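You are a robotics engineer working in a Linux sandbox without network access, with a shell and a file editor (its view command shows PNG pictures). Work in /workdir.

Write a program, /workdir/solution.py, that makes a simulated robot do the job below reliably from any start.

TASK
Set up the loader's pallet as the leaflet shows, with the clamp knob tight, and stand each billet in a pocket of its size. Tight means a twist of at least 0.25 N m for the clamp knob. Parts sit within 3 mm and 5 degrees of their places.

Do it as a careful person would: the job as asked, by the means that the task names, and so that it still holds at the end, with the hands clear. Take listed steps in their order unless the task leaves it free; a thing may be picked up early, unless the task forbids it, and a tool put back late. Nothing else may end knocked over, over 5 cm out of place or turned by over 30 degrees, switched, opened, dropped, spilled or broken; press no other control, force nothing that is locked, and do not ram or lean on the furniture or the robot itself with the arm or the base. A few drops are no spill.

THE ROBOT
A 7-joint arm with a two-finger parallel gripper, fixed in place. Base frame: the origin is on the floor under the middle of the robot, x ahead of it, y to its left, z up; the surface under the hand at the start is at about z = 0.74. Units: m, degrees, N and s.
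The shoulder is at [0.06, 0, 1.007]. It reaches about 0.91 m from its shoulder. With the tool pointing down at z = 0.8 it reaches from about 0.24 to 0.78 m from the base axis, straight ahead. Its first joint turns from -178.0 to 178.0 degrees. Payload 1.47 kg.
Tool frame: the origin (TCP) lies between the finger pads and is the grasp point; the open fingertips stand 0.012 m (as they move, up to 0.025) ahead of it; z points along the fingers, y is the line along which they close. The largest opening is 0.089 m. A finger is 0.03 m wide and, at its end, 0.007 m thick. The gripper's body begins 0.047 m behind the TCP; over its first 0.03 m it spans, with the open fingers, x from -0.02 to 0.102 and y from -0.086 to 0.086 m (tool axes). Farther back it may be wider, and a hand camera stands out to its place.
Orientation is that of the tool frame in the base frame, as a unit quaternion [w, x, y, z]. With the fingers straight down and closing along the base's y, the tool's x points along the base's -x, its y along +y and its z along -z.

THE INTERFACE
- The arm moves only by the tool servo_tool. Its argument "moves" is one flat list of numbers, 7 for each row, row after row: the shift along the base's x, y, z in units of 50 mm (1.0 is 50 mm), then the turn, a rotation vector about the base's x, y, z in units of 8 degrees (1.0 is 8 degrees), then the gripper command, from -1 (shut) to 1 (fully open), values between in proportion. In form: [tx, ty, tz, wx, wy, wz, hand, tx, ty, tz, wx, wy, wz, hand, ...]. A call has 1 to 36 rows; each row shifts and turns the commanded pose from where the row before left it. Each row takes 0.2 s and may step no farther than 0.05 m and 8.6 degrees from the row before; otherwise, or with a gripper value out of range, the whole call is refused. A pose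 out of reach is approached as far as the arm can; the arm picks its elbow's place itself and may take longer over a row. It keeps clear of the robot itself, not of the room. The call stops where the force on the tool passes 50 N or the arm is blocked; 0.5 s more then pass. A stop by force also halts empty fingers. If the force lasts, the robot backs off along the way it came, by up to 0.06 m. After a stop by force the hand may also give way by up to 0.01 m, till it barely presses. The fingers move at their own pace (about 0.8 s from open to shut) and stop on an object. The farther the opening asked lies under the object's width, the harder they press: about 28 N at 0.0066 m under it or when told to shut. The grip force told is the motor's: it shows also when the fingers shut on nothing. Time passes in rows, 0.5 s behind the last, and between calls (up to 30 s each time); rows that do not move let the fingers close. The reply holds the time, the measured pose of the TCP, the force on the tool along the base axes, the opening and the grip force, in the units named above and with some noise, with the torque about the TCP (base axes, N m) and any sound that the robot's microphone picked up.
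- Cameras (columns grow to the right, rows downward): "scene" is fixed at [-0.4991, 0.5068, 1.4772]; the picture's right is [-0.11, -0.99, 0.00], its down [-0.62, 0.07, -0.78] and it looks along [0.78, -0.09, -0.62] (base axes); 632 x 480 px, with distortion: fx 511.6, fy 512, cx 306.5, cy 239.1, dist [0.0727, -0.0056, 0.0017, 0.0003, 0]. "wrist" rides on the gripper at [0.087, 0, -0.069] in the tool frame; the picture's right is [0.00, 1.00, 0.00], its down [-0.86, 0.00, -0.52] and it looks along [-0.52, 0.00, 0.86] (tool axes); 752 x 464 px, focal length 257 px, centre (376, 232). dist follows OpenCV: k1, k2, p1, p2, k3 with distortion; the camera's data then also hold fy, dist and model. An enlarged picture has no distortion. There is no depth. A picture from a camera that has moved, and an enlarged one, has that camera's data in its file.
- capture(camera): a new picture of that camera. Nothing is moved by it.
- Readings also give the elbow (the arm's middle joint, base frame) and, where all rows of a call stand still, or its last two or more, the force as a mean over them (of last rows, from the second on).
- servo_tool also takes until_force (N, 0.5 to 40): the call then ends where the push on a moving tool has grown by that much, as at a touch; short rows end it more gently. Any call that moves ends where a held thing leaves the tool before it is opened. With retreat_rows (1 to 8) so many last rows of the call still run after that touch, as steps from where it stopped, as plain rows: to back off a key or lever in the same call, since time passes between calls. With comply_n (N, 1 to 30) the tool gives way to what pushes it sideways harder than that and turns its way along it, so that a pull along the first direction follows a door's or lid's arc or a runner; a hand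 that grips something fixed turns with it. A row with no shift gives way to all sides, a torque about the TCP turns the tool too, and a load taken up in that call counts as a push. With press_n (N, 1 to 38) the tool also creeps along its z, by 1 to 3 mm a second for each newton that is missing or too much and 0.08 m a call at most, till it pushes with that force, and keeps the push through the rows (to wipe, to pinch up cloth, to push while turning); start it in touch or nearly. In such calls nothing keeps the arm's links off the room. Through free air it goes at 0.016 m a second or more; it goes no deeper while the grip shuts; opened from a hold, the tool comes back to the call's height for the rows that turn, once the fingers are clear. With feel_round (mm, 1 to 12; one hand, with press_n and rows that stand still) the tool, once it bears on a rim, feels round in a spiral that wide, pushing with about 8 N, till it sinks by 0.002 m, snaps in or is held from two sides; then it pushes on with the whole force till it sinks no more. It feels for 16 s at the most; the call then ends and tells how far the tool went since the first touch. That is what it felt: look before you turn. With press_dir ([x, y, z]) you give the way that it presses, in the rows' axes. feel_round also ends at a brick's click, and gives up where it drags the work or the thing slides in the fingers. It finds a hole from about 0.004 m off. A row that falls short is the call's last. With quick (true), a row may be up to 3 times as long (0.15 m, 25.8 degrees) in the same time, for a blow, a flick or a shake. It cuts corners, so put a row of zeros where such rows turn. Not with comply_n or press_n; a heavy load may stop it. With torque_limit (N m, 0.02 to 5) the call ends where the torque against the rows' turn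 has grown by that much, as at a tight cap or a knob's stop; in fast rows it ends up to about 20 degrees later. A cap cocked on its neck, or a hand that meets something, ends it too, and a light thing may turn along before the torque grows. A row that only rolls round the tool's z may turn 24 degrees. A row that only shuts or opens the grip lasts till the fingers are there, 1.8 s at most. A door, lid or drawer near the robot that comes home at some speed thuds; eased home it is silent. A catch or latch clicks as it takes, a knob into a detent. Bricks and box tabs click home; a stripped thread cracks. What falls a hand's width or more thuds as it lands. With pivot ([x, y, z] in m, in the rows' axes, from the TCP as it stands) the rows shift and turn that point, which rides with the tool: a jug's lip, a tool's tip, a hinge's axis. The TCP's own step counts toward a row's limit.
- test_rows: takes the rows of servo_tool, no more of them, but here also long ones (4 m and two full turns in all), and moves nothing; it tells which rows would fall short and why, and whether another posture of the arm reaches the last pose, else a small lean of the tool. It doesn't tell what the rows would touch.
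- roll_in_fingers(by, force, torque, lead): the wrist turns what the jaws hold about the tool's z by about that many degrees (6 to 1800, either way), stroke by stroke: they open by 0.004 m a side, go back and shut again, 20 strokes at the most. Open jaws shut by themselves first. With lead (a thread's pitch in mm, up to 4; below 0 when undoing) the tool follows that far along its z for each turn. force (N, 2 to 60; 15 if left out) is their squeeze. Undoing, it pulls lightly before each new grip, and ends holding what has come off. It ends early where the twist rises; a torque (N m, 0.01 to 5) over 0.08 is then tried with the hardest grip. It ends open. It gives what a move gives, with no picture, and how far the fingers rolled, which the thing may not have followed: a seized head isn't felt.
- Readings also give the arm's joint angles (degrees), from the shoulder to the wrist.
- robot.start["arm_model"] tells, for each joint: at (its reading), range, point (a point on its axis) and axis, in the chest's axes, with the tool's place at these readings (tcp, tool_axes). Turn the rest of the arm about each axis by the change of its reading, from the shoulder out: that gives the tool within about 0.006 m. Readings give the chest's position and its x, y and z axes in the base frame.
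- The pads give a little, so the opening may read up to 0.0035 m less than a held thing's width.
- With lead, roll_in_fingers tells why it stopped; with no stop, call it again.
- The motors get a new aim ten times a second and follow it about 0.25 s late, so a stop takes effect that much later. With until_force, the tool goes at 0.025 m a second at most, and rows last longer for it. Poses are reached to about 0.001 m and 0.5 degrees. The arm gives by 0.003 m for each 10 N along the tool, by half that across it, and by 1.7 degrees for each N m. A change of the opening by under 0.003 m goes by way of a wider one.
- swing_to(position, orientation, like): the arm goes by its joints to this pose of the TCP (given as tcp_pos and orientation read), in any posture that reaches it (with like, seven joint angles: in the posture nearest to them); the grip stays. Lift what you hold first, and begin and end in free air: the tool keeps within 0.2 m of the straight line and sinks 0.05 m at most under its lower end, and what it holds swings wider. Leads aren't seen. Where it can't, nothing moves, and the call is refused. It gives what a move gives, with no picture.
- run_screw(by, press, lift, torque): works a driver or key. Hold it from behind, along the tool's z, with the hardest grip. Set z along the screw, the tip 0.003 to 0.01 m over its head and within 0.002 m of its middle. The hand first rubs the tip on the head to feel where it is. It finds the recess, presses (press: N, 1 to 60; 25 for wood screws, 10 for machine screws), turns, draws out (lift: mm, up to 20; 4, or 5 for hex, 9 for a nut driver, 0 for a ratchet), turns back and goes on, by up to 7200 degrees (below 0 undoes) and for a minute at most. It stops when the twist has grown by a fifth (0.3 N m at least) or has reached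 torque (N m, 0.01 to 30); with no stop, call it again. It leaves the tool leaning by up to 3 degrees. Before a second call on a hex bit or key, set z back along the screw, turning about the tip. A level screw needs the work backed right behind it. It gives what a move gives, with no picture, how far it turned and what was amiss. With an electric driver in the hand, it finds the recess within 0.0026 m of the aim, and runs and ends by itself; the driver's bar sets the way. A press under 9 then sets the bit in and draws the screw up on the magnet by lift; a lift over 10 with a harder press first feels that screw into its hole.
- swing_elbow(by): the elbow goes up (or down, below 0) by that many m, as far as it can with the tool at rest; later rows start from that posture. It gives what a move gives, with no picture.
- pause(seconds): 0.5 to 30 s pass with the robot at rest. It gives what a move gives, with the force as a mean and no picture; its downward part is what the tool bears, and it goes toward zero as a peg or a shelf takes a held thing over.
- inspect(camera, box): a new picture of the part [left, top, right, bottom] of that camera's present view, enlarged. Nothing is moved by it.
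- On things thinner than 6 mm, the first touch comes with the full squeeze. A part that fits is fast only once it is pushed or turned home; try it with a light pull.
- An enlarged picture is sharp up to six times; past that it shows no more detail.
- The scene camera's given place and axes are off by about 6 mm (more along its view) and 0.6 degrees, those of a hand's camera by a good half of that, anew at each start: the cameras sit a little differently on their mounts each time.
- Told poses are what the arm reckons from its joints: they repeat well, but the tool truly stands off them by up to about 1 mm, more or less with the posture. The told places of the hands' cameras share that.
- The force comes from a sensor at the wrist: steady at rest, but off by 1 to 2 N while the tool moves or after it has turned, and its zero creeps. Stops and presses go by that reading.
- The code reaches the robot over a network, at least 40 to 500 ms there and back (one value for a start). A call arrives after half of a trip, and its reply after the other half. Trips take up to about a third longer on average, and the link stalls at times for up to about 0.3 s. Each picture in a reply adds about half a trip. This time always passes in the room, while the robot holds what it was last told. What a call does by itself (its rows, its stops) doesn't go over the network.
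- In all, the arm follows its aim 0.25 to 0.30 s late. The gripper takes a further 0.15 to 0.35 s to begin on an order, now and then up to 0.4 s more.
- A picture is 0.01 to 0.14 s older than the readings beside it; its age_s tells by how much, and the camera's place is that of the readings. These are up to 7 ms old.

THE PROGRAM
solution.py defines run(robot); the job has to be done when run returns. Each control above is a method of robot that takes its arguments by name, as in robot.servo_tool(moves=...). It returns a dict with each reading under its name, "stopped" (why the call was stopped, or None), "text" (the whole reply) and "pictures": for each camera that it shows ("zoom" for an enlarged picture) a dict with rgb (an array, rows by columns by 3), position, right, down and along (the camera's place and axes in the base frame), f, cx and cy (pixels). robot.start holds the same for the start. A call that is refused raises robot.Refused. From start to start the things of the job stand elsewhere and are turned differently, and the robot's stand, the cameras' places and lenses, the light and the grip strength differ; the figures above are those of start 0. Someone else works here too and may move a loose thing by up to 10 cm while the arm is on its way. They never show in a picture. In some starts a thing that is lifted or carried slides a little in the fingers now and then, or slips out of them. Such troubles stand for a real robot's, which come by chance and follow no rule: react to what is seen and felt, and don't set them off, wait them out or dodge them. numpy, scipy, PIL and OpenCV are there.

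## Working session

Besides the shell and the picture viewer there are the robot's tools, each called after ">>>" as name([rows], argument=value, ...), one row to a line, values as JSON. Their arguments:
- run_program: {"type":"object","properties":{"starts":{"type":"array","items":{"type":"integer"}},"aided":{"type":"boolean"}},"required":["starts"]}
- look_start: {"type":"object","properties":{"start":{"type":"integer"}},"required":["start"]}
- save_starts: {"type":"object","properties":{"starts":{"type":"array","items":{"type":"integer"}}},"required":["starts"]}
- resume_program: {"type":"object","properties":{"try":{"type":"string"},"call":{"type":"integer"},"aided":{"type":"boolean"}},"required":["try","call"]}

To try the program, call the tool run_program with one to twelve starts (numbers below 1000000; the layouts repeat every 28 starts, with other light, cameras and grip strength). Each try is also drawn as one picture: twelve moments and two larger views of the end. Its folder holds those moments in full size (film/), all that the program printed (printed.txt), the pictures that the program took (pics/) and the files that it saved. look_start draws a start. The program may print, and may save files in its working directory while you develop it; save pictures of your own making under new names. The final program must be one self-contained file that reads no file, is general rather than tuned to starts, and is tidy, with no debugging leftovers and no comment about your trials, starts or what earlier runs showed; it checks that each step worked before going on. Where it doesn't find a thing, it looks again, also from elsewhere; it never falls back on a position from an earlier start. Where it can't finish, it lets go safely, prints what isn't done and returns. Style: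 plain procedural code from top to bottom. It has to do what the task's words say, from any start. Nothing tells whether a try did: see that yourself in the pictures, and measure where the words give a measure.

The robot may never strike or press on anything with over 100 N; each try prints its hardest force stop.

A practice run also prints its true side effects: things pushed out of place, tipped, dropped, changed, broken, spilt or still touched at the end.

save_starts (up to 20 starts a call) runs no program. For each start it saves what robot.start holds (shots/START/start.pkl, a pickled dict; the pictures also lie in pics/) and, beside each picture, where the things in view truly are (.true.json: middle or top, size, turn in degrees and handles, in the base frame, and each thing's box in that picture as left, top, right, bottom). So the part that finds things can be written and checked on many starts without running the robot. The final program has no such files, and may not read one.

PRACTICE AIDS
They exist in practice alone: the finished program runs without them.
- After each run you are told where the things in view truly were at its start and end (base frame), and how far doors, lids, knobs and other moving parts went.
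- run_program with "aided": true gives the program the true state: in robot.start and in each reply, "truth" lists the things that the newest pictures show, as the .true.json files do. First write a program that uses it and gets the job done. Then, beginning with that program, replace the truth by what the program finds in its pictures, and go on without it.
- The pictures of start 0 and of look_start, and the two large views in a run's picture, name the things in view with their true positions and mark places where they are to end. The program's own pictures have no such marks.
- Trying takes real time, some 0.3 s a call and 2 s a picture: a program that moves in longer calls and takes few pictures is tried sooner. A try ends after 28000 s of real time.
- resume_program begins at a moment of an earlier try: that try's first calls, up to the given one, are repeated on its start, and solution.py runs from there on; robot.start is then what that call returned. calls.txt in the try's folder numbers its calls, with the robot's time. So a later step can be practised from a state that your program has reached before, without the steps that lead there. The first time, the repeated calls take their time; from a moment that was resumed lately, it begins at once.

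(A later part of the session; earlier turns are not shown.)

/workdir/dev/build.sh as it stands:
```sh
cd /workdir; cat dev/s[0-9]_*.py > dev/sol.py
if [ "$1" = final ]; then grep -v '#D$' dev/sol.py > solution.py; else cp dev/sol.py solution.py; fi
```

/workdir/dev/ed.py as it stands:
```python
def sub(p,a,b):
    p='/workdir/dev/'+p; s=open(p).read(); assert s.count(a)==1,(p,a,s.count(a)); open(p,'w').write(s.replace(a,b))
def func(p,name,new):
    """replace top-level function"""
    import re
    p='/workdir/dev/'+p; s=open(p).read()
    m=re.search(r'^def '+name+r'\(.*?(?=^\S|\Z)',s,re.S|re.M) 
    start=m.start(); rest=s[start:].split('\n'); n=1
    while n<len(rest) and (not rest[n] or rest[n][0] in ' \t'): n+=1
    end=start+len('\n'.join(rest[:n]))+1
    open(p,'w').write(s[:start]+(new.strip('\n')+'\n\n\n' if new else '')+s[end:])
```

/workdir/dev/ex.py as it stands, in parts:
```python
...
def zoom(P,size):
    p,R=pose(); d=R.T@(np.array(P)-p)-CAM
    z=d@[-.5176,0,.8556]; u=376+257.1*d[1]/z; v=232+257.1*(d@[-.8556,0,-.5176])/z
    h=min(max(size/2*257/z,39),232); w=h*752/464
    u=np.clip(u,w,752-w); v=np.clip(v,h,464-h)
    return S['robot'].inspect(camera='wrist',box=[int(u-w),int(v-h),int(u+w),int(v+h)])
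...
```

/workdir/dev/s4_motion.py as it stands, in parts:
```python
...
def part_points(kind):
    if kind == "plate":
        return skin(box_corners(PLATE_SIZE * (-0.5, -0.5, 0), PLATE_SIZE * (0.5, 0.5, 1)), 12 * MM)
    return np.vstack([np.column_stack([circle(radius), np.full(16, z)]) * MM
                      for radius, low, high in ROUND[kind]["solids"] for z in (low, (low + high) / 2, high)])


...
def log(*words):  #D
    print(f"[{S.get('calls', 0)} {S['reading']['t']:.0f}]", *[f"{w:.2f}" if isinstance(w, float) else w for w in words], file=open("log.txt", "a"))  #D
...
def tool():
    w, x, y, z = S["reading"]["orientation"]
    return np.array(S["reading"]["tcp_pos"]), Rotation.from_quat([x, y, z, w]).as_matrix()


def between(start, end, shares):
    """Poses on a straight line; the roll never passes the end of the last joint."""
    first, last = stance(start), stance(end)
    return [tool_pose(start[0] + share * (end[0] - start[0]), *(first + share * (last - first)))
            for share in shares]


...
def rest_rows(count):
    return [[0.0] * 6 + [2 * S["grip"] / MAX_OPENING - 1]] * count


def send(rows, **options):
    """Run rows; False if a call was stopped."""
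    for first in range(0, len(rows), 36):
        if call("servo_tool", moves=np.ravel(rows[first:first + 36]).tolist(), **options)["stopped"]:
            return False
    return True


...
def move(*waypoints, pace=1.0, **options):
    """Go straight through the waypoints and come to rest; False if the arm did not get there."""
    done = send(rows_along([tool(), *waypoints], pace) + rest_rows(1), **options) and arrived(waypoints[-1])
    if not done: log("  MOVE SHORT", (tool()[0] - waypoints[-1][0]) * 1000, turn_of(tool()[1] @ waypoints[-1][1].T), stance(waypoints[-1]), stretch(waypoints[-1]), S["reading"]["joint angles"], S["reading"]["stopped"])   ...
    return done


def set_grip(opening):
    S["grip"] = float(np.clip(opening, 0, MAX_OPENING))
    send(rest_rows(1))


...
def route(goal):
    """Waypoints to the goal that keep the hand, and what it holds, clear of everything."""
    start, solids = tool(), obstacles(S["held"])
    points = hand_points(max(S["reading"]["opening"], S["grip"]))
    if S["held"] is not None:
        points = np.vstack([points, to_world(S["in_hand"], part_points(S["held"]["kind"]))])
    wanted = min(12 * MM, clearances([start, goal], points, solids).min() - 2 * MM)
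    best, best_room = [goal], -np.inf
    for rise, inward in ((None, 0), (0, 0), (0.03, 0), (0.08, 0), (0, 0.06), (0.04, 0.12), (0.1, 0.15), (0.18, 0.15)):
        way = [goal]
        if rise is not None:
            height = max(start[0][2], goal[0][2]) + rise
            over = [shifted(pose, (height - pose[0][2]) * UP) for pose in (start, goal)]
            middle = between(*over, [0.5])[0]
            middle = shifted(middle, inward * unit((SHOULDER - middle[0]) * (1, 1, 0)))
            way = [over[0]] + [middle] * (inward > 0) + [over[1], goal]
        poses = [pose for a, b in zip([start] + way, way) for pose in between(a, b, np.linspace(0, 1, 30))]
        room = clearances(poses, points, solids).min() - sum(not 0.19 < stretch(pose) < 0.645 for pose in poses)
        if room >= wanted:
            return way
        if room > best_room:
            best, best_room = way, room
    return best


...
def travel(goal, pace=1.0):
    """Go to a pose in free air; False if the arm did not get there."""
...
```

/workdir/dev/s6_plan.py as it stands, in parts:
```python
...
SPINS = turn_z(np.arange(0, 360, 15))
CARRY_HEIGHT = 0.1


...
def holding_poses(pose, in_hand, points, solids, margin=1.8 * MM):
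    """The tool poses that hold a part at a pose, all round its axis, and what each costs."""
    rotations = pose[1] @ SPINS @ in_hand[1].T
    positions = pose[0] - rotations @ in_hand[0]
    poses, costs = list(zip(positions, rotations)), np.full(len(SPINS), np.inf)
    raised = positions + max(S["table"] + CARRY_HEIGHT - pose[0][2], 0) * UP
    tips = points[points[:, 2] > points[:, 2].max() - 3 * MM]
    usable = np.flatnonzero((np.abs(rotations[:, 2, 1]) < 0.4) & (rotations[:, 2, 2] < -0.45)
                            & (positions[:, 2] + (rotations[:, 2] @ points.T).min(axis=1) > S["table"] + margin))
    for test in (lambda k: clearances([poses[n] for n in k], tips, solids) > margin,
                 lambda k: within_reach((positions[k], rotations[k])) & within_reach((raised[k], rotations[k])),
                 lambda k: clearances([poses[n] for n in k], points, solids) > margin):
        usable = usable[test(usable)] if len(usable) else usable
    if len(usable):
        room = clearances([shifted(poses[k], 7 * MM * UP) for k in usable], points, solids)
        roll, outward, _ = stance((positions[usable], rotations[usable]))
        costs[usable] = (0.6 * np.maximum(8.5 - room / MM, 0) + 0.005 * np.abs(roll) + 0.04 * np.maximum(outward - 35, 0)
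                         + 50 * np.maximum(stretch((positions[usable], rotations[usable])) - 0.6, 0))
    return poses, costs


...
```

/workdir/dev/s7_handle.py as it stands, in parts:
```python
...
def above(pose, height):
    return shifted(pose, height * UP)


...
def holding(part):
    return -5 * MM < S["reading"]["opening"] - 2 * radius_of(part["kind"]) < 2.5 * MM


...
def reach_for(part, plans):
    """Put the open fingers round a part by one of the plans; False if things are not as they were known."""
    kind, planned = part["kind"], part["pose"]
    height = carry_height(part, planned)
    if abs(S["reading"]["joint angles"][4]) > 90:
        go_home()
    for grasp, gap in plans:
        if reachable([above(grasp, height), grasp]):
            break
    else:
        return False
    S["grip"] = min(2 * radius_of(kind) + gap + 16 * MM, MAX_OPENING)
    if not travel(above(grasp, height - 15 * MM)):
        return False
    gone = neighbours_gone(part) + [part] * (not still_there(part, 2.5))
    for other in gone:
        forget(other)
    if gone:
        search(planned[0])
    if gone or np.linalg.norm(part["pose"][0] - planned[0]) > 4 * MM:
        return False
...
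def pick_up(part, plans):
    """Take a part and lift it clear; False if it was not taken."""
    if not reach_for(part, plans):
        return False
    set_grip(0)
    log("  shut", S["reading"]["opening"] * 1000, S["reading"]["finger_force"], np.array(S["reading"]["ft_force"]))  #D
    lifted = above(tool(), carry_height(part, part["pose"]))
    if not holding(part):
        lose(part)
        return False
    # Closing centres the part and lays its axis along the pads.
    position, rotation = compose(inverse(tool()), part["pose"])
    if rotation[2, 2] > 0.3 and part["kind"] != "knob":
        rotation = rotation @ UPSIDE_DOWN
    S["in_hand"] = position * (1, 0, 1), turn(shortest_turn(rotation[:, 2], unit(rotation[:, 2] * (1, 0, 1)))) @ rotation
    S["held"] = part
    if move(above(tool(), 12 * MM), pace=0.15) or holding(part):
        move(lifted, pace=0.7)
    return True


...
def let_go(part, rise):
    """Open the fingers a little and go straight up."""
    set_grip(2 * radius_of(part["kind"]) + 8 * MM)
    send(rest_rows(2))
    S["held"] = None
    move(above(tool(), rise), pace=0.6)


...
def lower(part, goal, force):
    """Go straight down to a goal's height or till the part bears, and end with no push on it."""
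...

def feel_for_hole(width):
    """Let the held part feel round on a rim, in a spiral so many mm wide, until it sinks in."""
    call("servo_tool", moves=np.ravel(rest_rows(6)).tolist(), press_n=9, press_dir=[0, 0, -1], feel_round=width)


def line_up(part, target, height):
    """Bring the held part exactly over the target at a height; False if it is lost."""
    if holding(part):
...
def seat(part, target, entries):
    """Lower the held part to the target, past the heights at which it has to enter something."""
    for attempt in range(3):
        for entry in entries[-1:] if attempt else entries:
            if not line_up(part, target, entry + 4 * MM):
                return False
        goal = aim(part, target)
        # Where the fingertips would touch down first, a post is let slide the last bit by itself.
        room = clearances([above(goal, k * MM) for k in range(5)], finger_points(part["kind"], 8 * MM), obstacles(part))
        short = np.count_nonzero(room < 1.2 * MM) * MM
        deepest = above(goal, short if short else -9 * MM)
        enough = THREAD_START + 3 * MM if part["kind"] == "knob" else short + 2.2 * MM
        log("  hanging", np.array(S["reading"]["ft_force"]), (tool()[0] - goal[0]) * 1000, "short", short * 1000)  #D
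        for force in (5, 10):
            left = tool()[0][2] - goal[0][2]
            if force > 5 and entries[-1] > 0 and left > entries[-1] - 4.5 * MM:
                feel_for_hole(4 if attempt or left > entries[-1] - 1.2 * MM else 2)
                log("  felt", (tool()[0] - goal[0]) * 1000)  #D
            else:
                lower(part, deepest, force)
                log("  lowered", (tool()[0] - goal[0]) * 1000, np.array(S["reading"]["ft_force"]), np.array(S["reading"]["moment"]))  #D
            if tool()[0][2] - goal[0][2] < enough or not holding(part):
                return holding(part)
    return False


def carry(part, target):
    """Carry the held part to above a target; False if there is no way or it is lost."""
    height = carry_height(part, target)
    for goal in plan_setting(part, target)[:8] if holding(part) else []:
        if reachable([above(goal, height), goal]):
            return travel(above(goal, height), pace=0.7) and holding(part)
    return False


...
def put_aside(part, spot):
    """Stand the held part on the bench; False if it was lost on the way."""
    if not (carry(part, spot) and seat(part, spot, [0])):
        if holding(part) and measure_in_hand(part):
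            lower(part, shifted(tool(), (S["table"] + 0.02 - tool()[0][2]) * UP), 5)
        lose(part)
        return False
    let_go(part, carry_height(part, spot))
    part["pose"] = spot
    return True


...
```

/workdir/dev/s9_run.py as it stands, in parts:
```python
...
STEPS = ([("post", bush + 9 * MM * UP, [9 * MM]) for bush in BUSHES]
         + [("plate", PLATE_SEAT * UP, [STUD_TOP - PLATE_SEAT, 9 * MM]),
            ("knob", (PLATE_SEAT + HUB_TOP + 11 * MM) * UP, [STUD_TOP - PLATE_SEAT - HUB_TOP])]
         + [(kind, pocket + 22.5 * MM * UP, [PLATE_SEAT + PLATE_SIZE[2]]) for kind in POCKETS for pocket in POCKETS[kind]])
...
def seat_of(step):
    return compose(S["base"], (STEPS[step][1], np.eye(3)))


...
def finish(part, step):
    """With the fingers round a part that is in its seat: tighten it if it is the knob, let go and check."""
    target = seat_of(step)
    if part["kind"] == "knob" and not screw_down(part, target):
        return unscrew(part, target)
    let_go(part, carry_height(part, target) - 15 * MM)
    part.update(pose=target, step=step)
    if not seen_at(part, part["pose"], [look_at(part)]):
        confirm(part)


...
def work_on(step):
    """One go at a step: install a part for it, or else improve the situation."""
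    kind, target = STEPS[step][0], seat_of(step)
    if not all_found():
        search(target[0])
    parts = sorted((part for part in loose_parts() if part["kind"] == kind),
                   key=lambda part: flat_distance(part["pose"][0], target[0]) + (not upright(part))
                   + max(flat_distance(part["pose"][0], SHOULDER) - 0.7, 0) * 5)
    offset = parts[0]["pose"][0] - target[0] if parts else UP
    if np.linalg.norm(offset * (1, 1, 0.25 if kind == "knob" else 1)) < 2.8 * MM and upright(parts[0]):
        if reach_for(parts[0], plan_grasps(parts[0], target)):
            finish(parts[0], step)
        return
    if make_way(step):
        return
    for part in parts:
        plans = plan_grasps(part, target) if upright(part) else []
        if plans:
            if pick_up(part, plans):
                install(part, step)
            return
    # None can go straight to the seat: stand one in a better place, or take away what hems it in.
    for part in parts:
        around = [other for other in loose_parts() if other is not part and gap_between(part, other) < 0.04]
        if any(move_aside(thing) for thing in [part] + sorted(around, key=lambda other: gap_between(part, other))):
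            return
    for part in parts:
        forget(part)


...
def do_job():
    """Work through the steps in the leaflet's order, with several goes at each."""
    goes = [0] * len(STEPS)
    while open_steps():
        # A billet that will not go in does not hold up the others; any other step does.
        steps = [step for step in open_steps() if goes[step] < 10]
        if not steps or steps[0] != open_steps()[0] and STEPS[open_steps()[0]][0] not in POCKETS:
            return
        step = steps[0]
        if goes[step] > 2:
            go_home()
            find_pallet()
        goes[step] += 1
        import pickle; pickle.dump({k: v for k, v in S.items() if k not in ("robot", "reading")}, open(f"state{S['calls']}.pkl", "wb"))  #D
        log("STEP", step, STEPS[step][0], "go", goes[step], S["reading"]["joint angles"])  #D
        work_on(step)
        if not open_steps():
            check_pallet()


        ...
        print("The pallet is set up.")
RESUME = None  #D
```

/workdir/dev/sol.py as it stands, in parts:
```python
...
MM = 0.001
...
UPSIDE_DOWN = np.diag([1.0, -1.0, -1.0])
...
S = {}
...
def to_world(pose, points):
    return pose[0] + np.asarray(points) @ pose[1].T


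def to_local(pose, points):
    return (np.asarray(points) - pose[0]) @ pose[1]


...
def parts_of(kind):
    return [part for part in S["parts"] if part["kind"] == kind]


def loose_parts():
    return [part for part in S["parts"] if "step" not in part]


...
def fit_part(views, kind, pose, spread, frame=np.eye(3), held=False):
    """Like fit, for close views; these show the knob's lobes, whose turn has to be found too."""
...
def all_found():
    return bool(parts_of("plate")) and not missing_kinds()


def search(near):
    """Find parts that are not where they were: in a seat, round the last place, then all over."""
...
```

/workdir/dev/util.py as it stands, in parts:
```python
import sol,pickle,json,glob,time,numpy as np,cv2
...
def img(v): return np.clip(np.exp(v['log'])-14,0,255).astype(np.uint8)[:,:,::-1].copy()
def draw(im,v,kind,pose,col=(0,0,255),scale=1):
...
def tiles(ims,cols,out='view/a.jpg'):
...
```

```bash
cd /workdir/dev && cat runs 2>/dev/null; cat ../runs/0{18,19,20}_start*/log.txt | grep "in hand" | sed 's/.*in hand//' | tr -d '[]' | awk '{d=sqrt($2*$2+$3*$3+$4*$4); if (d>2.5 || $6>3 || $6<-3) print}' ; python - <<'E'
from ed import *
sub('s6_plan.py','''CARRY_HEIGHT = 0.1
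''','''HOVER_HEIGHT = 0.1
''')
sub('s6_plan.py','S["table"] + CARRY_HEIGHT - pose','S["table"] + HOVER_HEIGHT - pose')
func('s7_handle.py','carry_height','''
def hover_height(part, pose):
    """How far above its hold on a part the empty hand comes and goes."""
    return max(S["table"] + HOVER_HEIGHT - to_world(pose, part_points(part["kind"]))[:, 2].min(), 0.07) - 15 * MM


def carry_height(part, pose):
    """How far above a pose a part is carried: clear of all that stands on the bench, but with no long way to fall."""
    wanted = HOVER_HEIGHT if part["kind"] == "plate" else 0.065
    return max(S["table"] + wanted - to_world(pose, part_points(part["kind"]))[:, 2].min(), 0.042)
''')
sub('s7_handle.py','''    height = carry_height(part, planned)
''','''    height = hover_height(part, planned)
''')
sub('s7_handle.py','travel(above(grasp, height - 15 * MM))','travel(above(grasp, height))')
sub('s7_handle.py','move(lifted, pace=0.7)','move(lifted, pace=0.5)')
sub('s7_handle.py','''            return travel(above(goal, height), pace=0.7) and holding(part)''','''            if DROPS.get(part["kind"]): share = DROPS[part["kind"]].pop(0); mid = between(tool(), above(goal, height), [share])[0]; travel(above(mid, 0.03), pace=0.5); set_grip(0.07); set_grip(0); log("DROPPED"); return False  #D
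            return travel(above(goal, height), pace=0.5) and holding(part)''')
sub('s7_handle.py','let_go(part, carry_height(part, spot))','let_go(part, hover_height(part, spot))')
sub('s9_run.py','let_go(part, carry_height(part, target) - 15 * MM)','let_go(part, hover_height(part, target))')
sub('s4_motion.py','''        points = np.vstack([points, to_world(S["in_hand"], part_points(S["held"]["kind"]))])
''','''        # A held part may slide down in the fingers on the way.
        load = to_world(S["in_hand"], part_points(S["held"]["kind"]))
        points = np.vstack([points, load, load + (0, 0, 12 * MM)])
''')
sub('s4_motion.py','''    for rise, inward in ((None, 0), (0, 0), (0.03, 0), (0.08, 0), (0, 0.06), (0.04, 0.12), (0.1, 0.15), (0.18, 0.15)):''',
'''    for rise, inward in ((None, 0), (0, 0), (0.015, 0), (0.03, 0), (0.045, 0), (0.08, 0),
                         (0, 0.06), (0.04, 0.12), (0.1, 0.15), (0.18, 0.15)):''')
func('s7_handle.py','feel_for_hole','''
def feel_for_hole(width):
    """Let the held part feel round on a rim, in a spiral so many mm wide, until it sinks in."""
    if send(rest_rows(6), press_n=9, press_dir=[0, 0, -1], feel_round=width):
        # Where it ran its full time the push is still on; a stop by touch takes it off.
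        send([[0, 0, -0.02, 0, 0, 0, -1]] * 4, until_force=1)
''')
sub('s7_handle.py','''        for force in (5, 10):
            left = tool()[0][2] - goal[0][2]
            if force > 5 and entries[-1] > 0 and left > entries[-1] - 4.5 * MM:
                feel_for_hole(4 if attempt or left > entries[-1] - 1.2 * MM else 2)
                log("  felt", (tool()[0] - goal[0]) * 1000)  #D
            else:
                lower(part, deepest, force)
                log("  lowered", (tool()[0] - goal[0]) * 1000, np.array(S["reading"]["ft_force"]), np.array(S["reading"]["moment"]))  #D
''','''        # Gently at first, then harder if it has begun to enter, then by feel if it is still at the rim.
        for way in ("gently", "harder", "by feel"):
            depth = entries[-1] - (tool()[0][2] - goal[0][2])
            if way == "gently" or way == "harder" and depth > 1.2 * MM:
                lower(part, deepest, 5 if way == "gently" else 12)
                log("  lowered", way, (tool()[0] - goal[0]) * 1000, np.array(S["reading"]["ft_force"]), np.array(S["reading"]["moment"]))  #D
            elif way == "by feel" and entries[-1] > 0 and depth < 4.5 * MM:
                feel_for_hole(4 if attempt or depth < 1.2 * MM else 2)
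                log("  felt", (tool()[0] - goal[0]) * 1000)  #D
''')
sub('s9_run.py','''    if not all_found():
        search(target[0])
    parts''','''    parts''')
sub('s9_run.py','''        goes[step] += 1
''','''        goes[step] += 1
        if all(part["kind"] != STEPS[step][0] for part in loose_parts()):
            goes[step] += 3
            search(seat_of(step)[0])
''')
sub('s9_run.py','''RESUME = None  #D''','''DROPS = {}  #D
RESUME = None  #D''')
E
cd .. && sed -i 's/^DROPS = .*/DROPS = {"plate": [0.3], "knob": [0.5]}  #D/' dev/s9_run.py && sh dev/build.sh && python -W error -c "import solution"
```

```text
 0.59 -2.33  0.62  0.9   0.  -1.9  0. 
 0.87 -1.54  0.26 -0.84  0.   -3.88  0.  
 0.87  0.67 -1.07  8.88 0.04 0.07 0.97
 0.89 -2.39 -0.1  -0.99  0.   -5.38  0.  
 0.80 -0.25  0.28  1.49 0.   5.53 0.  
 0.91 -0.92 -0.43  0.87  0.   -3.37 -0.  
 0.83 0.9  0.11 2.34 0.1  1.72 0.02
 0.77 -0.84 -0.38  2.79  0.    0.26 -0.  
 0.62  1.84 -1.4   2.8  0.09 4.85 2.44
 0.73 -0.69  0.14 10.47 0.   1.16 0.  
 0.79 -0.1  -0.11  4.78 -0.11  2.07  0.  
 0.84 -0.1  -0.38 13.69 -0.    0.19 -0.  
```

>>> run_program(starts=[1,3,6,7], aided=true)

```text
start 1: the program ran to its end; ended at 510 s after 322 calls; force stops 0; side effects: none; picture: runs/021_start1/film.png
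truly, at the start (base frame, m): support post middle [0.154, 0.338, 0.758], turned -15.0 degrees; support post middle [0.119, 0.368, 0.758], turned 117.0 degrees; support post middle [0.394, 0.18, 0.758], turned -94.0 degrees; grid plate middle [0.003, 0.698, 0.752], turned 146.0 degrees; steel billet middle [0.286, 0.268, 0.762], turned -97.0 degrees; steel billet middle [0.496, 0.159, 0.762], turned 64.0 degrees; steel billet middle [0.483, 0.29, 0.762], turned -84.0 degrees; steel billet middle [0.624, 0.168, 0.762], turned 14.0 degrees; brass billet middle [0.37, 0.127, 0.762], turned 113.0 degrees; brass billet middle [0.269, 0.176, 0.762], turned -100.0 degrees; brass billet middle [0.447, 0.057, 0.762], turned -76.0 degrees; brass billet middle [0.54, 0.206, 0.762], turned -98.0 degrees; clamp knob middle [0.409, 0.252, 0.751], turned 107.0 degrees; pallet base middle [0.315, 0.456, 0.777], turned -45.0 degrees; leaflet middle [0.405, 0.708, 0.873], turned -33.0 degrees
truly, at the end (base frame, m): support post middle [0.381, 0.326, 0.765], turned -31.0 degrees; support post middle [0.217, 0.555, 0.765], turned 119.0 degrees; support post middle [0.444, 0.389, 0.765], turned -79.0 degrees; grid plate middle [0.315, 0.456, 0.786], turned -45.0 degrees; steel billet middle [0.286, 0.268, 0.762], turned -97.0 degrees; steel billet middle [0.496, 0.159, 0.762], turned 64.0 degrees; steel billet middle [0.483, 0.29, 0.762], turned -84.0 degrees; steel billet middle [0.624, 0.168, 0.762], turned 14.0 degrees; brass billet middle [0.37, 0.127, 0.762], turned 113.0 degrees; brass billet middle [0.269, 0.176, 0.762], turned -100.0 degrees; brass billet middle [0.447, 0.057, 0.762], turned -76.0 degrees; brass billet middle [0.54, 0.206, 0.762], turned -98.0 degrees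; clamp knob middle [0.363, 0.354, 0.784], turned 125.0 degrees; pallet base middle [0.315, 0.456, 0.777], turned -45.0 degrees; leaflet middle [0.405, 0.708, 0.873], turned -33.0 degrees
Not done: clamp knob, steel billet, steel billet, steel billet, steel billet, brass billet, brass billet, brass billet, brass billet

start 3: the program ran to its end; ended at 851 s after 416 calls; force stops 0; side effects: none; picture: runs/021_start3/film.png
truly, at the start (base frame, m): support post middle [0.168, 0.512, 0.758], turned 44.0 degrees; support post middle [0.235, 0.288, 0.758], turned 150.0 degrees; support post middle [0.525, 0.483, 0.758], turned 172.0 degrees; grid plate middle [0.067, 0.724, 0.752], turned -174.0 degrees; steel billet middle [0.526, 0.358, 0.762], turned 35.0 degrees; steel billet middle [0.435, 0.193, 0.762], turned 152.0 degrees; steel billet middle [0.606, 0.174, 0.762], turned 26.0 degrees; steel billet middle [0.612, 0.323, 0.762], turned -167.0 degrees; brass billet middle [0.491, 0.307, 0.762], turned 113.0 degrees; brass billet middle [0.261, 0.331, 0.762], turned 5.0 degrees; brass billet middle [0.317, 0.218, 0.762], turned 115.0 degrees; brass billet middle [0.578, 0.397, 0.762], turned -17.0 degrees; clamp knob middle [0.328, 0.305, 0.751], turned 6.0 degrees; pallet base middle [0.35, 0.491, 0.777], turned -45.0 degrees
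truly, at the end (base frame, m): support post middle [0.252, 0.59, 0.765], turned 43.0 degrees; support post middle [0.48, 0.425, 0.765], turned -158.0 degrees; grid plate middle [0.351, 0.492, 0.786], turned -45.0 degrees; steel billet middle [0.341, 0.549, 0.778], turned 65.0 degrees; steel billet middle [0.302, 0.589, 0.778], turned -133.0 degrees; steel billet middle [0.447, 0.443, 0.778], turned 116.0 degrees; steel billet middle [0.409, 0.482, 0.778], turned -167.0 degrees; brass billet middle [0.36, 0.433, 0.778], turned 143.0 degrees; brass billet middle [0.293, 0.5, 0.778], turned 20.0 degrees; brass billet middle [0.253, 0.54, 0.778], turned 145.0 degrees; brass billet middle [0.399, 0.394, 0.778], turned -1.0 degrees; clamp knob middle [0.35, 0.491, 0.81], turned 143.0 degrees; pallet base middle [0.35, 0.491, 0.777], turned -45.0 degrees; leaflet middle [0.518, 0.74, 0.873], turned -60.0 degrees
The pallet is set up.

start 6: the program ran to its end; ended at 482 s after 360 calls; force stops 0; side effects: none; picture: runs/021_start6/film.png
truly, at the start (base frame, m): support post middle [0.564, 0.316, 0.758], turned 91.0 degrees; support post middle [0.367, 0.279, 0.758], turned 62.0 degrees; support post middle [0.358, -0.174, 0.758], turned -82.0 degrees; grid plate middle [0.554, 0.442, 0.752], turned 8.0 degrees; steel billet middle [0.515, -0.198, 0.762], turned -122.0 degrees; steel billet middle [0.341, -0.062, 0.762], turned 165.0 degrees; steel billet middle [0.517, -0.371, 0.762], turned -37.0 degrees; steel billet middle [0.438, -0.183, 0.762], turned -100.0 degrees; brass billet middle [0.421, -0.107, 0.762], turned 156.0 degrees; brass billet middle [0.393, -0.239, 0.762], turned 94.0 degrees; brass billet middle [0.668,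 -0.03, 0.762], turned 37.0 degrees; brass billet middle [0.646, -0.262, 0.762], turned -86.0 degrees; clamp knob middle [0.363, 0.008, 0.751], turned -12.0 degrees; pallet base middle [0.545, 0.1, 0.777], turned -90.0 degrees; leaflet middle [0.827, -0.018, 0.873], turned -88.0 degrees
truly, at the end (base frame, m): support post middle [0.545, 0.239, 0.765], turned 91.0 degrees; support post middle [0.5, -0.039, 0.765], turned 16.0 degrees; support post middle [0.59, -0.039, 0.765], turned -53.0 degrees; grid plate middle [0.545, 0.1, 0.786], turned -90.0 degrees; steel billet middle [0.515, -0.198, 0.762], turned -122.0 degrees; steel billet middle [0.341, -0.062, 0.762], turned 165.0 degrees; steel billet middle [0.517, -0.371, 0.762], turned -37.0 degrees; steel billet middle [0.438, -0.183, 0.762], turned -100.0 degrees; brass billet middle [0.421, -0.107, 0.762], turned 156.0 degrees; brass billet middle [0.393, -0.239, 0.762], turned 94.0 degrees; brass billet middle [0.668, -0.03, 0.762], turned 37.0 degrees; brass billet middle [0.646, -0.262, 0.762], turned -86.0 degrees; clamp knob middle [0.408, 0.035, 0.751], turned 173.0 degrees; pallet base middle [0.545, 0.1, 0.777], turned -90.0 degrees; leaflet middle [0.827, -0.018, 0.873], turned -88.0 degrees
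Not done: clamp knob, steel billet, steel billet, steel billet, steel billet, brass billet, brass billet, brass billet, brass billet

start 7: the program ran to its end; ended at 793 s after 422 calls; force stops 0; side effects: none; picture: runs/021_start7/film.png
truly, at the start (base frame, m): support post middle [0.375, 0.047, 0.758], turned -57.0 degrees; support post middle [0.454, 0.346, 0.758], turned 55.0 degrees; support post middle [0.43, 0.055, 0.758], turned -54.0 degrees; grid plate middle [0.497, 0.545, 0.752], turned 62.0 degrees; steel billet middle [0.391, -0.098, 0.762], turned -160.0 degrees; steel billet middle [0.576, -0.065, 0.762], turned -81.0 degrees; steel billet middle [0.402, -0.262, 0.762], turned -178.0 degrees; steel billet middle [0.684, -0.107, 0.762], turned -8.0 degrees; brass billet middle [0.351, -0.191, 0.762], turned 19.0 degrees; brass billet middle [0.498, -0.169, 0.762], turned 120.0 degrees; brass billet middle [0.392, -0.025, 0.762], turned -60.0 degrees; brass billet middle [0.759, -0.113, 0.762], turned 105.0 degrees; clamp knob middle [0.337, 0.118, 0.751], turned -94.0 degrees
truly, at the end (base frame, m): support post middle [0.5, 0.011, 0.765], turned -74.0 degrees; support post middle [0.545, 0.289, 0.765], turned 40.0 degrees; support post middle [0.59, 0.011, 0.765], turned -69.0 degrees; grid plate middle [0.546, 0.15, 0.786], turned -90.0 degrees; steel billet middle [0.579, 0.253, 0.778], turned -85.0 degrees; steel billet middle [0.58, 0.198, 0.778], turned -51.0 degrees; steel billet middle [0.58, 0.047, 0.778], turned -88.0 degrees; steel billet middle [0.58, 0.102, 0.778], turned -8.0 degrees; brass billet middle [0.511, 0.252, 0.778], turned 80.0 degrees; brass billet middle [0.511, 0.102, 0.778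], turned 150.0 degrees; brass billet middle [0.511, 0.198, 0.778], turned -30.0 degrees; brass billet middle [0.51, 0.047, 0.778], turned 1.0 degrees; clamp knob middle [0.545, 0.15, 0.81], turned -25.0 degrees; pallet base middle [0.545, 0.15, 0.777], turned -90.0 degrees; leaflet middle [0.82, 0.283, 0.873], turned -88.0 degrees
The pallet is set up.
```

```bash
cd /workdir; for s in 1 6 3 7; do echo == $s; sed -n '/DROPPED/,$p' runs/021_start$s/log.txt | grep -E "DROPPED|LOST|plate [0-9.]* 0|examine|STEP [34]|ASIDE|plans knob|seen knob|SHORT|UNREACH" | sed -e 's/np.float64//g' | cut -c1-190 | head -24; done
```

```text
== 1
[116 206] DROPPED
[116 206] LOST plate 0.00 [0.1  0.62 0.91]
[126 224] plate 0 0.56 [-279.59  -34.81    0.  ] 0.00
[126 224] plate 0.01 0.80 [-279.45  -34.78    8.24] 7.78
[126 224] STEP 3 plate go 2 [65.0, 18.6, 20.6, 104.3, -11.3, 32.6, 7.2]
[154 272] STEP 4 knob go 1 [49.0, 17.7, 12.4, 113.0, -4.2, 50.0, 19.1]
[154 272] plans knob 8 2.43 [-5.87 -0.    0.  ] 14.00 [ 0.    0.   21.03]
[158 275]   seen knob 0.92 [ 0.84 -0.38  0.  ]
[161 281]   seen knob 0.90 [0.41 0.24 0.  ]
[170 295] DROPPED
[170 295] LOST knob 0.00 [0.36 0.35 0.89]
[180 308] STEP 4 knob go 2 [39.7, -9.6, 9.4, 137.2, 2.8, 26.4, -2.0]
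[180 308] plans knob 8 2.43 [-4.38 -0.    0.  ] 14.00 [ 0.    0.   21.03]
[184 312]   seen knob 0.41 [1.64 1.62 0.  ]
[191 320] STEP 4 knob go 3 [37.3, -9.5, 11.7, 137.0, 3.8, 26.4, -2.5]
[191 320] plans knob 8 2.43 [-4.38 -0.    0.  ] 14.00 [ 0.    0.   21.03]
[195 323]   seen knob 0.44 [1.96 2.26 0.  ]
[198 329]   seen knob 0.27 [0.7  0.83 0.  ]
[207 343] STEP 4 knob go 4 [48.6, -1.1, 4.5, 118.6, 2.6, 47.4, 41.0]
[207 343] plans knob 8 2.44 [ 6.25 -0.    0.  ] 14.00 [ 0.    0.   21.03]
[211 348]   seen knob 0.42 [-0.25  0.65  0.  ]
[226 369] STEP 4 knob go 5 [48.7, -1.0, 4.3, 118.4, 3.1, 47.9, 40.6]
[226 369] plans knob 8 2.43 [-4.38 -0.    0.  ] 14.00 [ 0.    0.   21.03]
[230 374]   seen knob 0.44 [2.16 2.46 0.  ]
== 6
[131 194] DROPPED
[131 194] LOST plate 0.00 [0.54 0.29 0.91]
[141 208] plate 0 0.37 [-204.41    5.71    0.  ] 0.00
[141 208] plate 0.01 0.86 [-206.47    5.69   20.63] 19.27
[149 225] STEP 3 plate go 4 [3.9, -4.9, -0.4, 125.4, 2.8, 44.9, 40.3]
[177 265] STEP 4 knob go 1 [7.5, 9.4, 4.4, 125.2, -2.5, 40.7, 14.2]
[177 265] plans knob 8 2.42 [-1.44 -0.    0.  ] 14.00 [ 0.    0.   21.03]
[181 268]   seen knob 0.85 [-0.27 -0.14  0.  ]
[184 274]   seen knob 0.78 [0.21 0.19 0.  ]
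[193 286] DROPPED
[193 286] LOST knob 0.00 [0.45 0.05 0.89]
[203 298] STEP 4 knob go 2 [4.9, -23.1, 2.1, 149.3, 1.5, 28.1, -1.3]
[203 298] plans knob 8 2.44 [-5.67 -0.    0.  ] 14.00 [ 0.    0.   21.03]
[207 301]   seen knob 0.44 [ 2.2  -0.34  0.  ]
[214 308] STEP 4 knob go 3 [3.4, -35.2, 1.8, 157.9, 2.0, 31.0, -1.3]
[214 308] plans knob 8 2.44 [-5.67 -0.    0.  ] 14.00 [ 0.    0.   21.03]
[218 311]   seen knob 0.44 [ 2.35 -0.22  0.  ]
[233 329] STEP 4 knob go 4 [2.2, -6.0, 1.1, 123.4, 2.9, 48.1, 40.3]
[233 329] plans knob 8 2.44 [-5.67 -0.    0.  ] 14.00 [ 0.    0.   21.03]
[237 334]   seen knob 0.44 [ 2.3 -0.1  0. ]
[252 352] STEP 4 knob go 5 [3.6, -5.7, -0.4, 123.2, 2.9, 48.1, 39.9]
[252 352] plans knob 8 2.44 [-5.67 -0.    0.  ] 14.00 [ 0.    0.   21.03]
[256 357]   seen knob 0.42 [ 2.16 -0.49  0.  ]
[271 376] STEP 4 knob go 6 [3.1, -6.1, 0.2, 123.8, 3.1, 47.6, 40.0]
== 3
[116 183] DROPPED
[116 183] LOST plate 0.00 [0.15 0.65 0.9 ]
[126 200] plate 0 0.91 [-252.66  -21.11    0.  ] 0.00
[126 200] STEP 3 plate go 2 [64.5, 25.0, 17.6, 94.8, -12.2, 35.4, 7.3]
[154 244] STEP 4 knob go 1 [54.4, 25.4, 5.8, 101.1, -3.1, 53.8, 16.6]
[154 244] plans knob 8 2.42 [-3.59 -0.    0.  ] 14.00 [ 0.    0.   21.03]
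[158 247]   seen knob 0.87 [-0.06 -0.53  0.  ]
[161 252]   seen knob 0.84 [-0.39  0.16  0.  ]
[170 266] DROPPED
[170 266] LOST knob 0.00 [0.34 0.4  0.89]
[180 278] STEP 4 knob go 2 [46.9, -5.7, 7.2, 133.4, 0.9, 26.4, -0.7]
[180 278] plans knob 8 2.69 [56.82 -0.    0.  ] 14.00 [ 0.    0.   21.03]
[184 282]   seen knob 0.90 [-0.73  0.04  0.  ]
[187 288]   seen knob 0.79 [-0.07 -0.23  0.  ]
== 7
[116 186] DROPPED
[116 186] LOST plate 0.00 [0.51 0.43 0.9 ]
[126 202] plate 0 0.85 [-276.56  -34.54    0.  ] 0.00
[126 202] STEP 3 plate go 2 [26.1, 17.1, 15.6, 105.6, -8.2, 32.2, 5.1]
[154 242] STEP 4 knob go 1 [12.5, 14.8, 4.9, 116.6, -1.8, 48.7, 18.4]
[154 242] plans knob 8 2.45 [ 6.79 -0.    0.  ] 14.00 [ 0.    0.   21.03]
[158 245]   seen knob 0.83 [-0.79 -0.76  0.  ]
[161 250]   seen knob 0.79 [0.35 0.18 0.  ]
[170 263] DROPPED
[170 263] LOST knob 0.00 [0.44 0.13 0.89]
[180 274] STEP 4 knob go 2 [11.0, -22.4, 6.5, 148.8, 5.0, 27.7, -3.4]
[180 274] plans knob 8 2.48 [13.41 -0.    0.  ] 14.00 [ 0.    0.   21.03]
[184 276]   seen knob 0.86 [-0.47 -0.87  0.  ]
[187 282]   seen knob 0.79 [0.43 0.23 0.  ]
```

```bash
cd /workdir/dev && cat > t9.py <<'E'
from util import *
import sys,os
os.chdir('/workdir')
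ims=[]
for run,st in (('runs/021_start1',180),('runs/021_start6',203)):
    S.update(pickle.load(open(run+f'/state{st}.pkl','rb')))
    k=parts_of('knob')[0]
    print(to_local(S['bench'],k['pose'][0])*1000, k['pose'][1][:,2],k['match'])
    fs=sorted(glob.glob(run+'/pics/*zoom.png'))[-3:]
    print(fs)
    for f in fs[-2:]:
        v=load(f,.06); im=img(v); im=np.clip(255*(im/255.)**.6,0,255).astype(np.uint8)
        pose=(k['pose'][0],UPSIDE_DOWN)
        p,m=fit_part([v],'knob',pose,(2.5,2.5,0,0,0,0)); print(m,(p[0]-pose[0])*1000)
        draw(im,v,'lobes',p); ims.append(im)
tiles(ims,2)
E
python t9.py
```

```text
[106.59 -37.42  50.6 ] [0. 0. 1.] 0.5516633895760769
['runs/021_start1/pics/336_zoom.png', 'runs/021_start1/pics/356_zoom.png', 'runs/021_start1/pics/359_zoom.png']
0.6729899042026767 [-0.65 -0.34  0.  ]
0.6860932324021933 [-0.59  0.1   0.  ]
[  65. -137.   11.] [0. 0. 1.] 0.6829614705477135
['runs/021_start6/pics/352_zoom.png', 'runs/021_start6/pics/372_zoom.png', 'runs/021_start6/pics/392_zoom.png']
0.7365579702789014 [-0.29 -0.5   0.  ]
0.7416971988553707 [-0.15 -0.41  0.  ]
```

View /workdir/view/a.jpg

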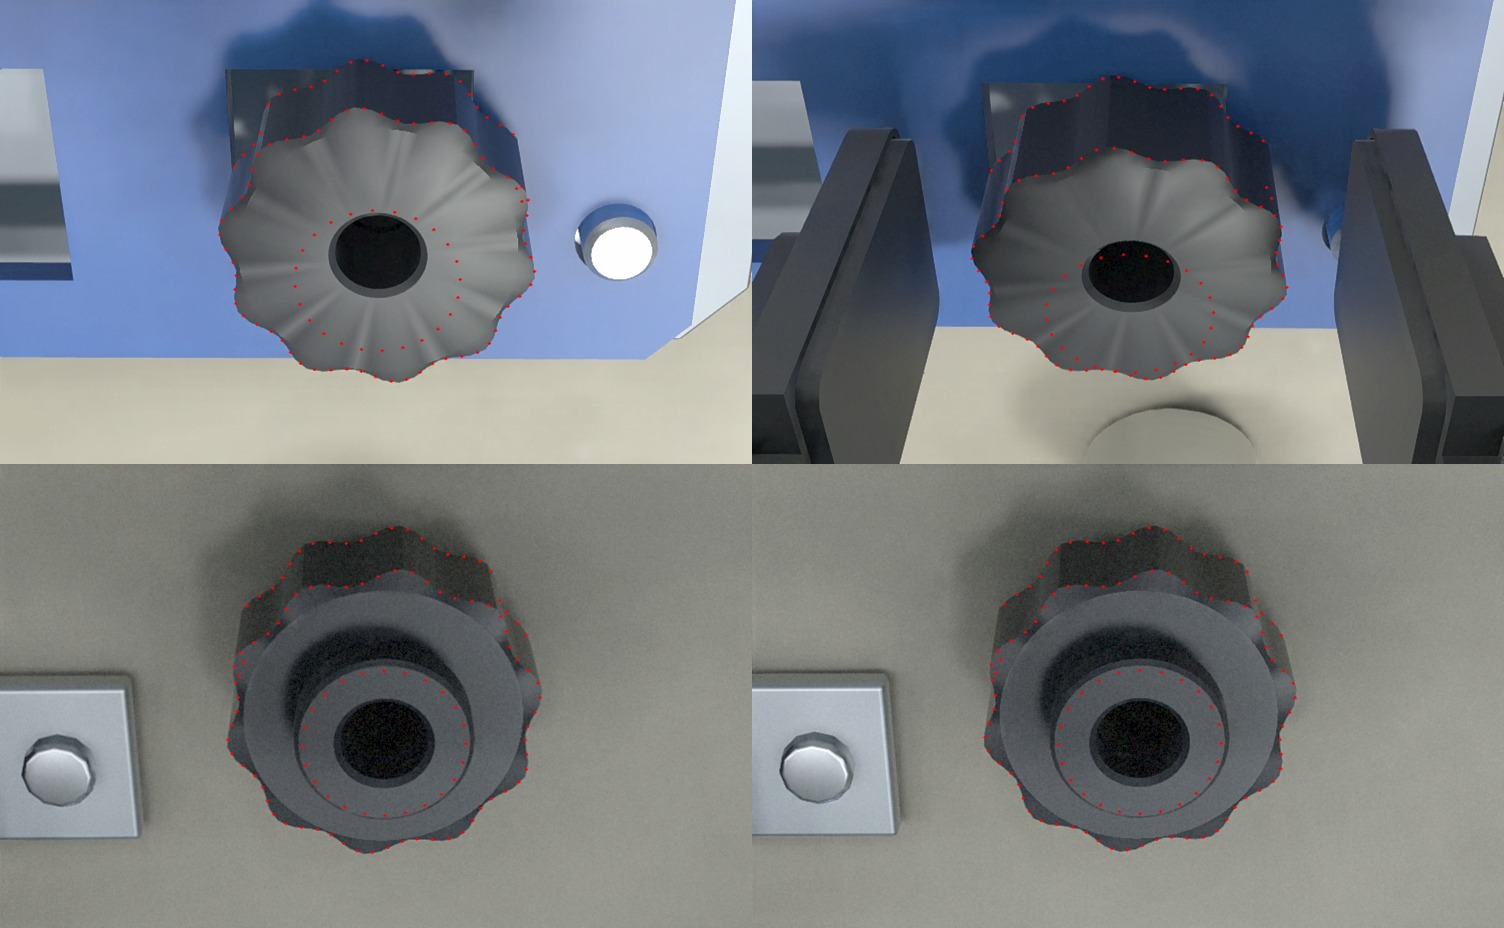

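```bash
cd /workdir; wc -l dev/s*.py; cat dev/build.sh
```

```text
   158 dev/s0_head.py
   220 dev/s1_pictures.py
   106 dev/s2_find.py
   205 dev/s3_parts.py
   296 dev/s4_motion.py
   167 dev/s5_survey.py
   145 dev/s6_plan.py
   310 dev/s7_handle.py
   215 dev/s9_run.py
  1822 dev/sol.py
  3644 total
cd /workdir; cat dev/s[0-9]_*.py > dev/sol.py
if [ "$1" = final ]; then grep -v '#D$' dev/sol.py > solution.py; else cp dev/sol.py solution.py; fi
```

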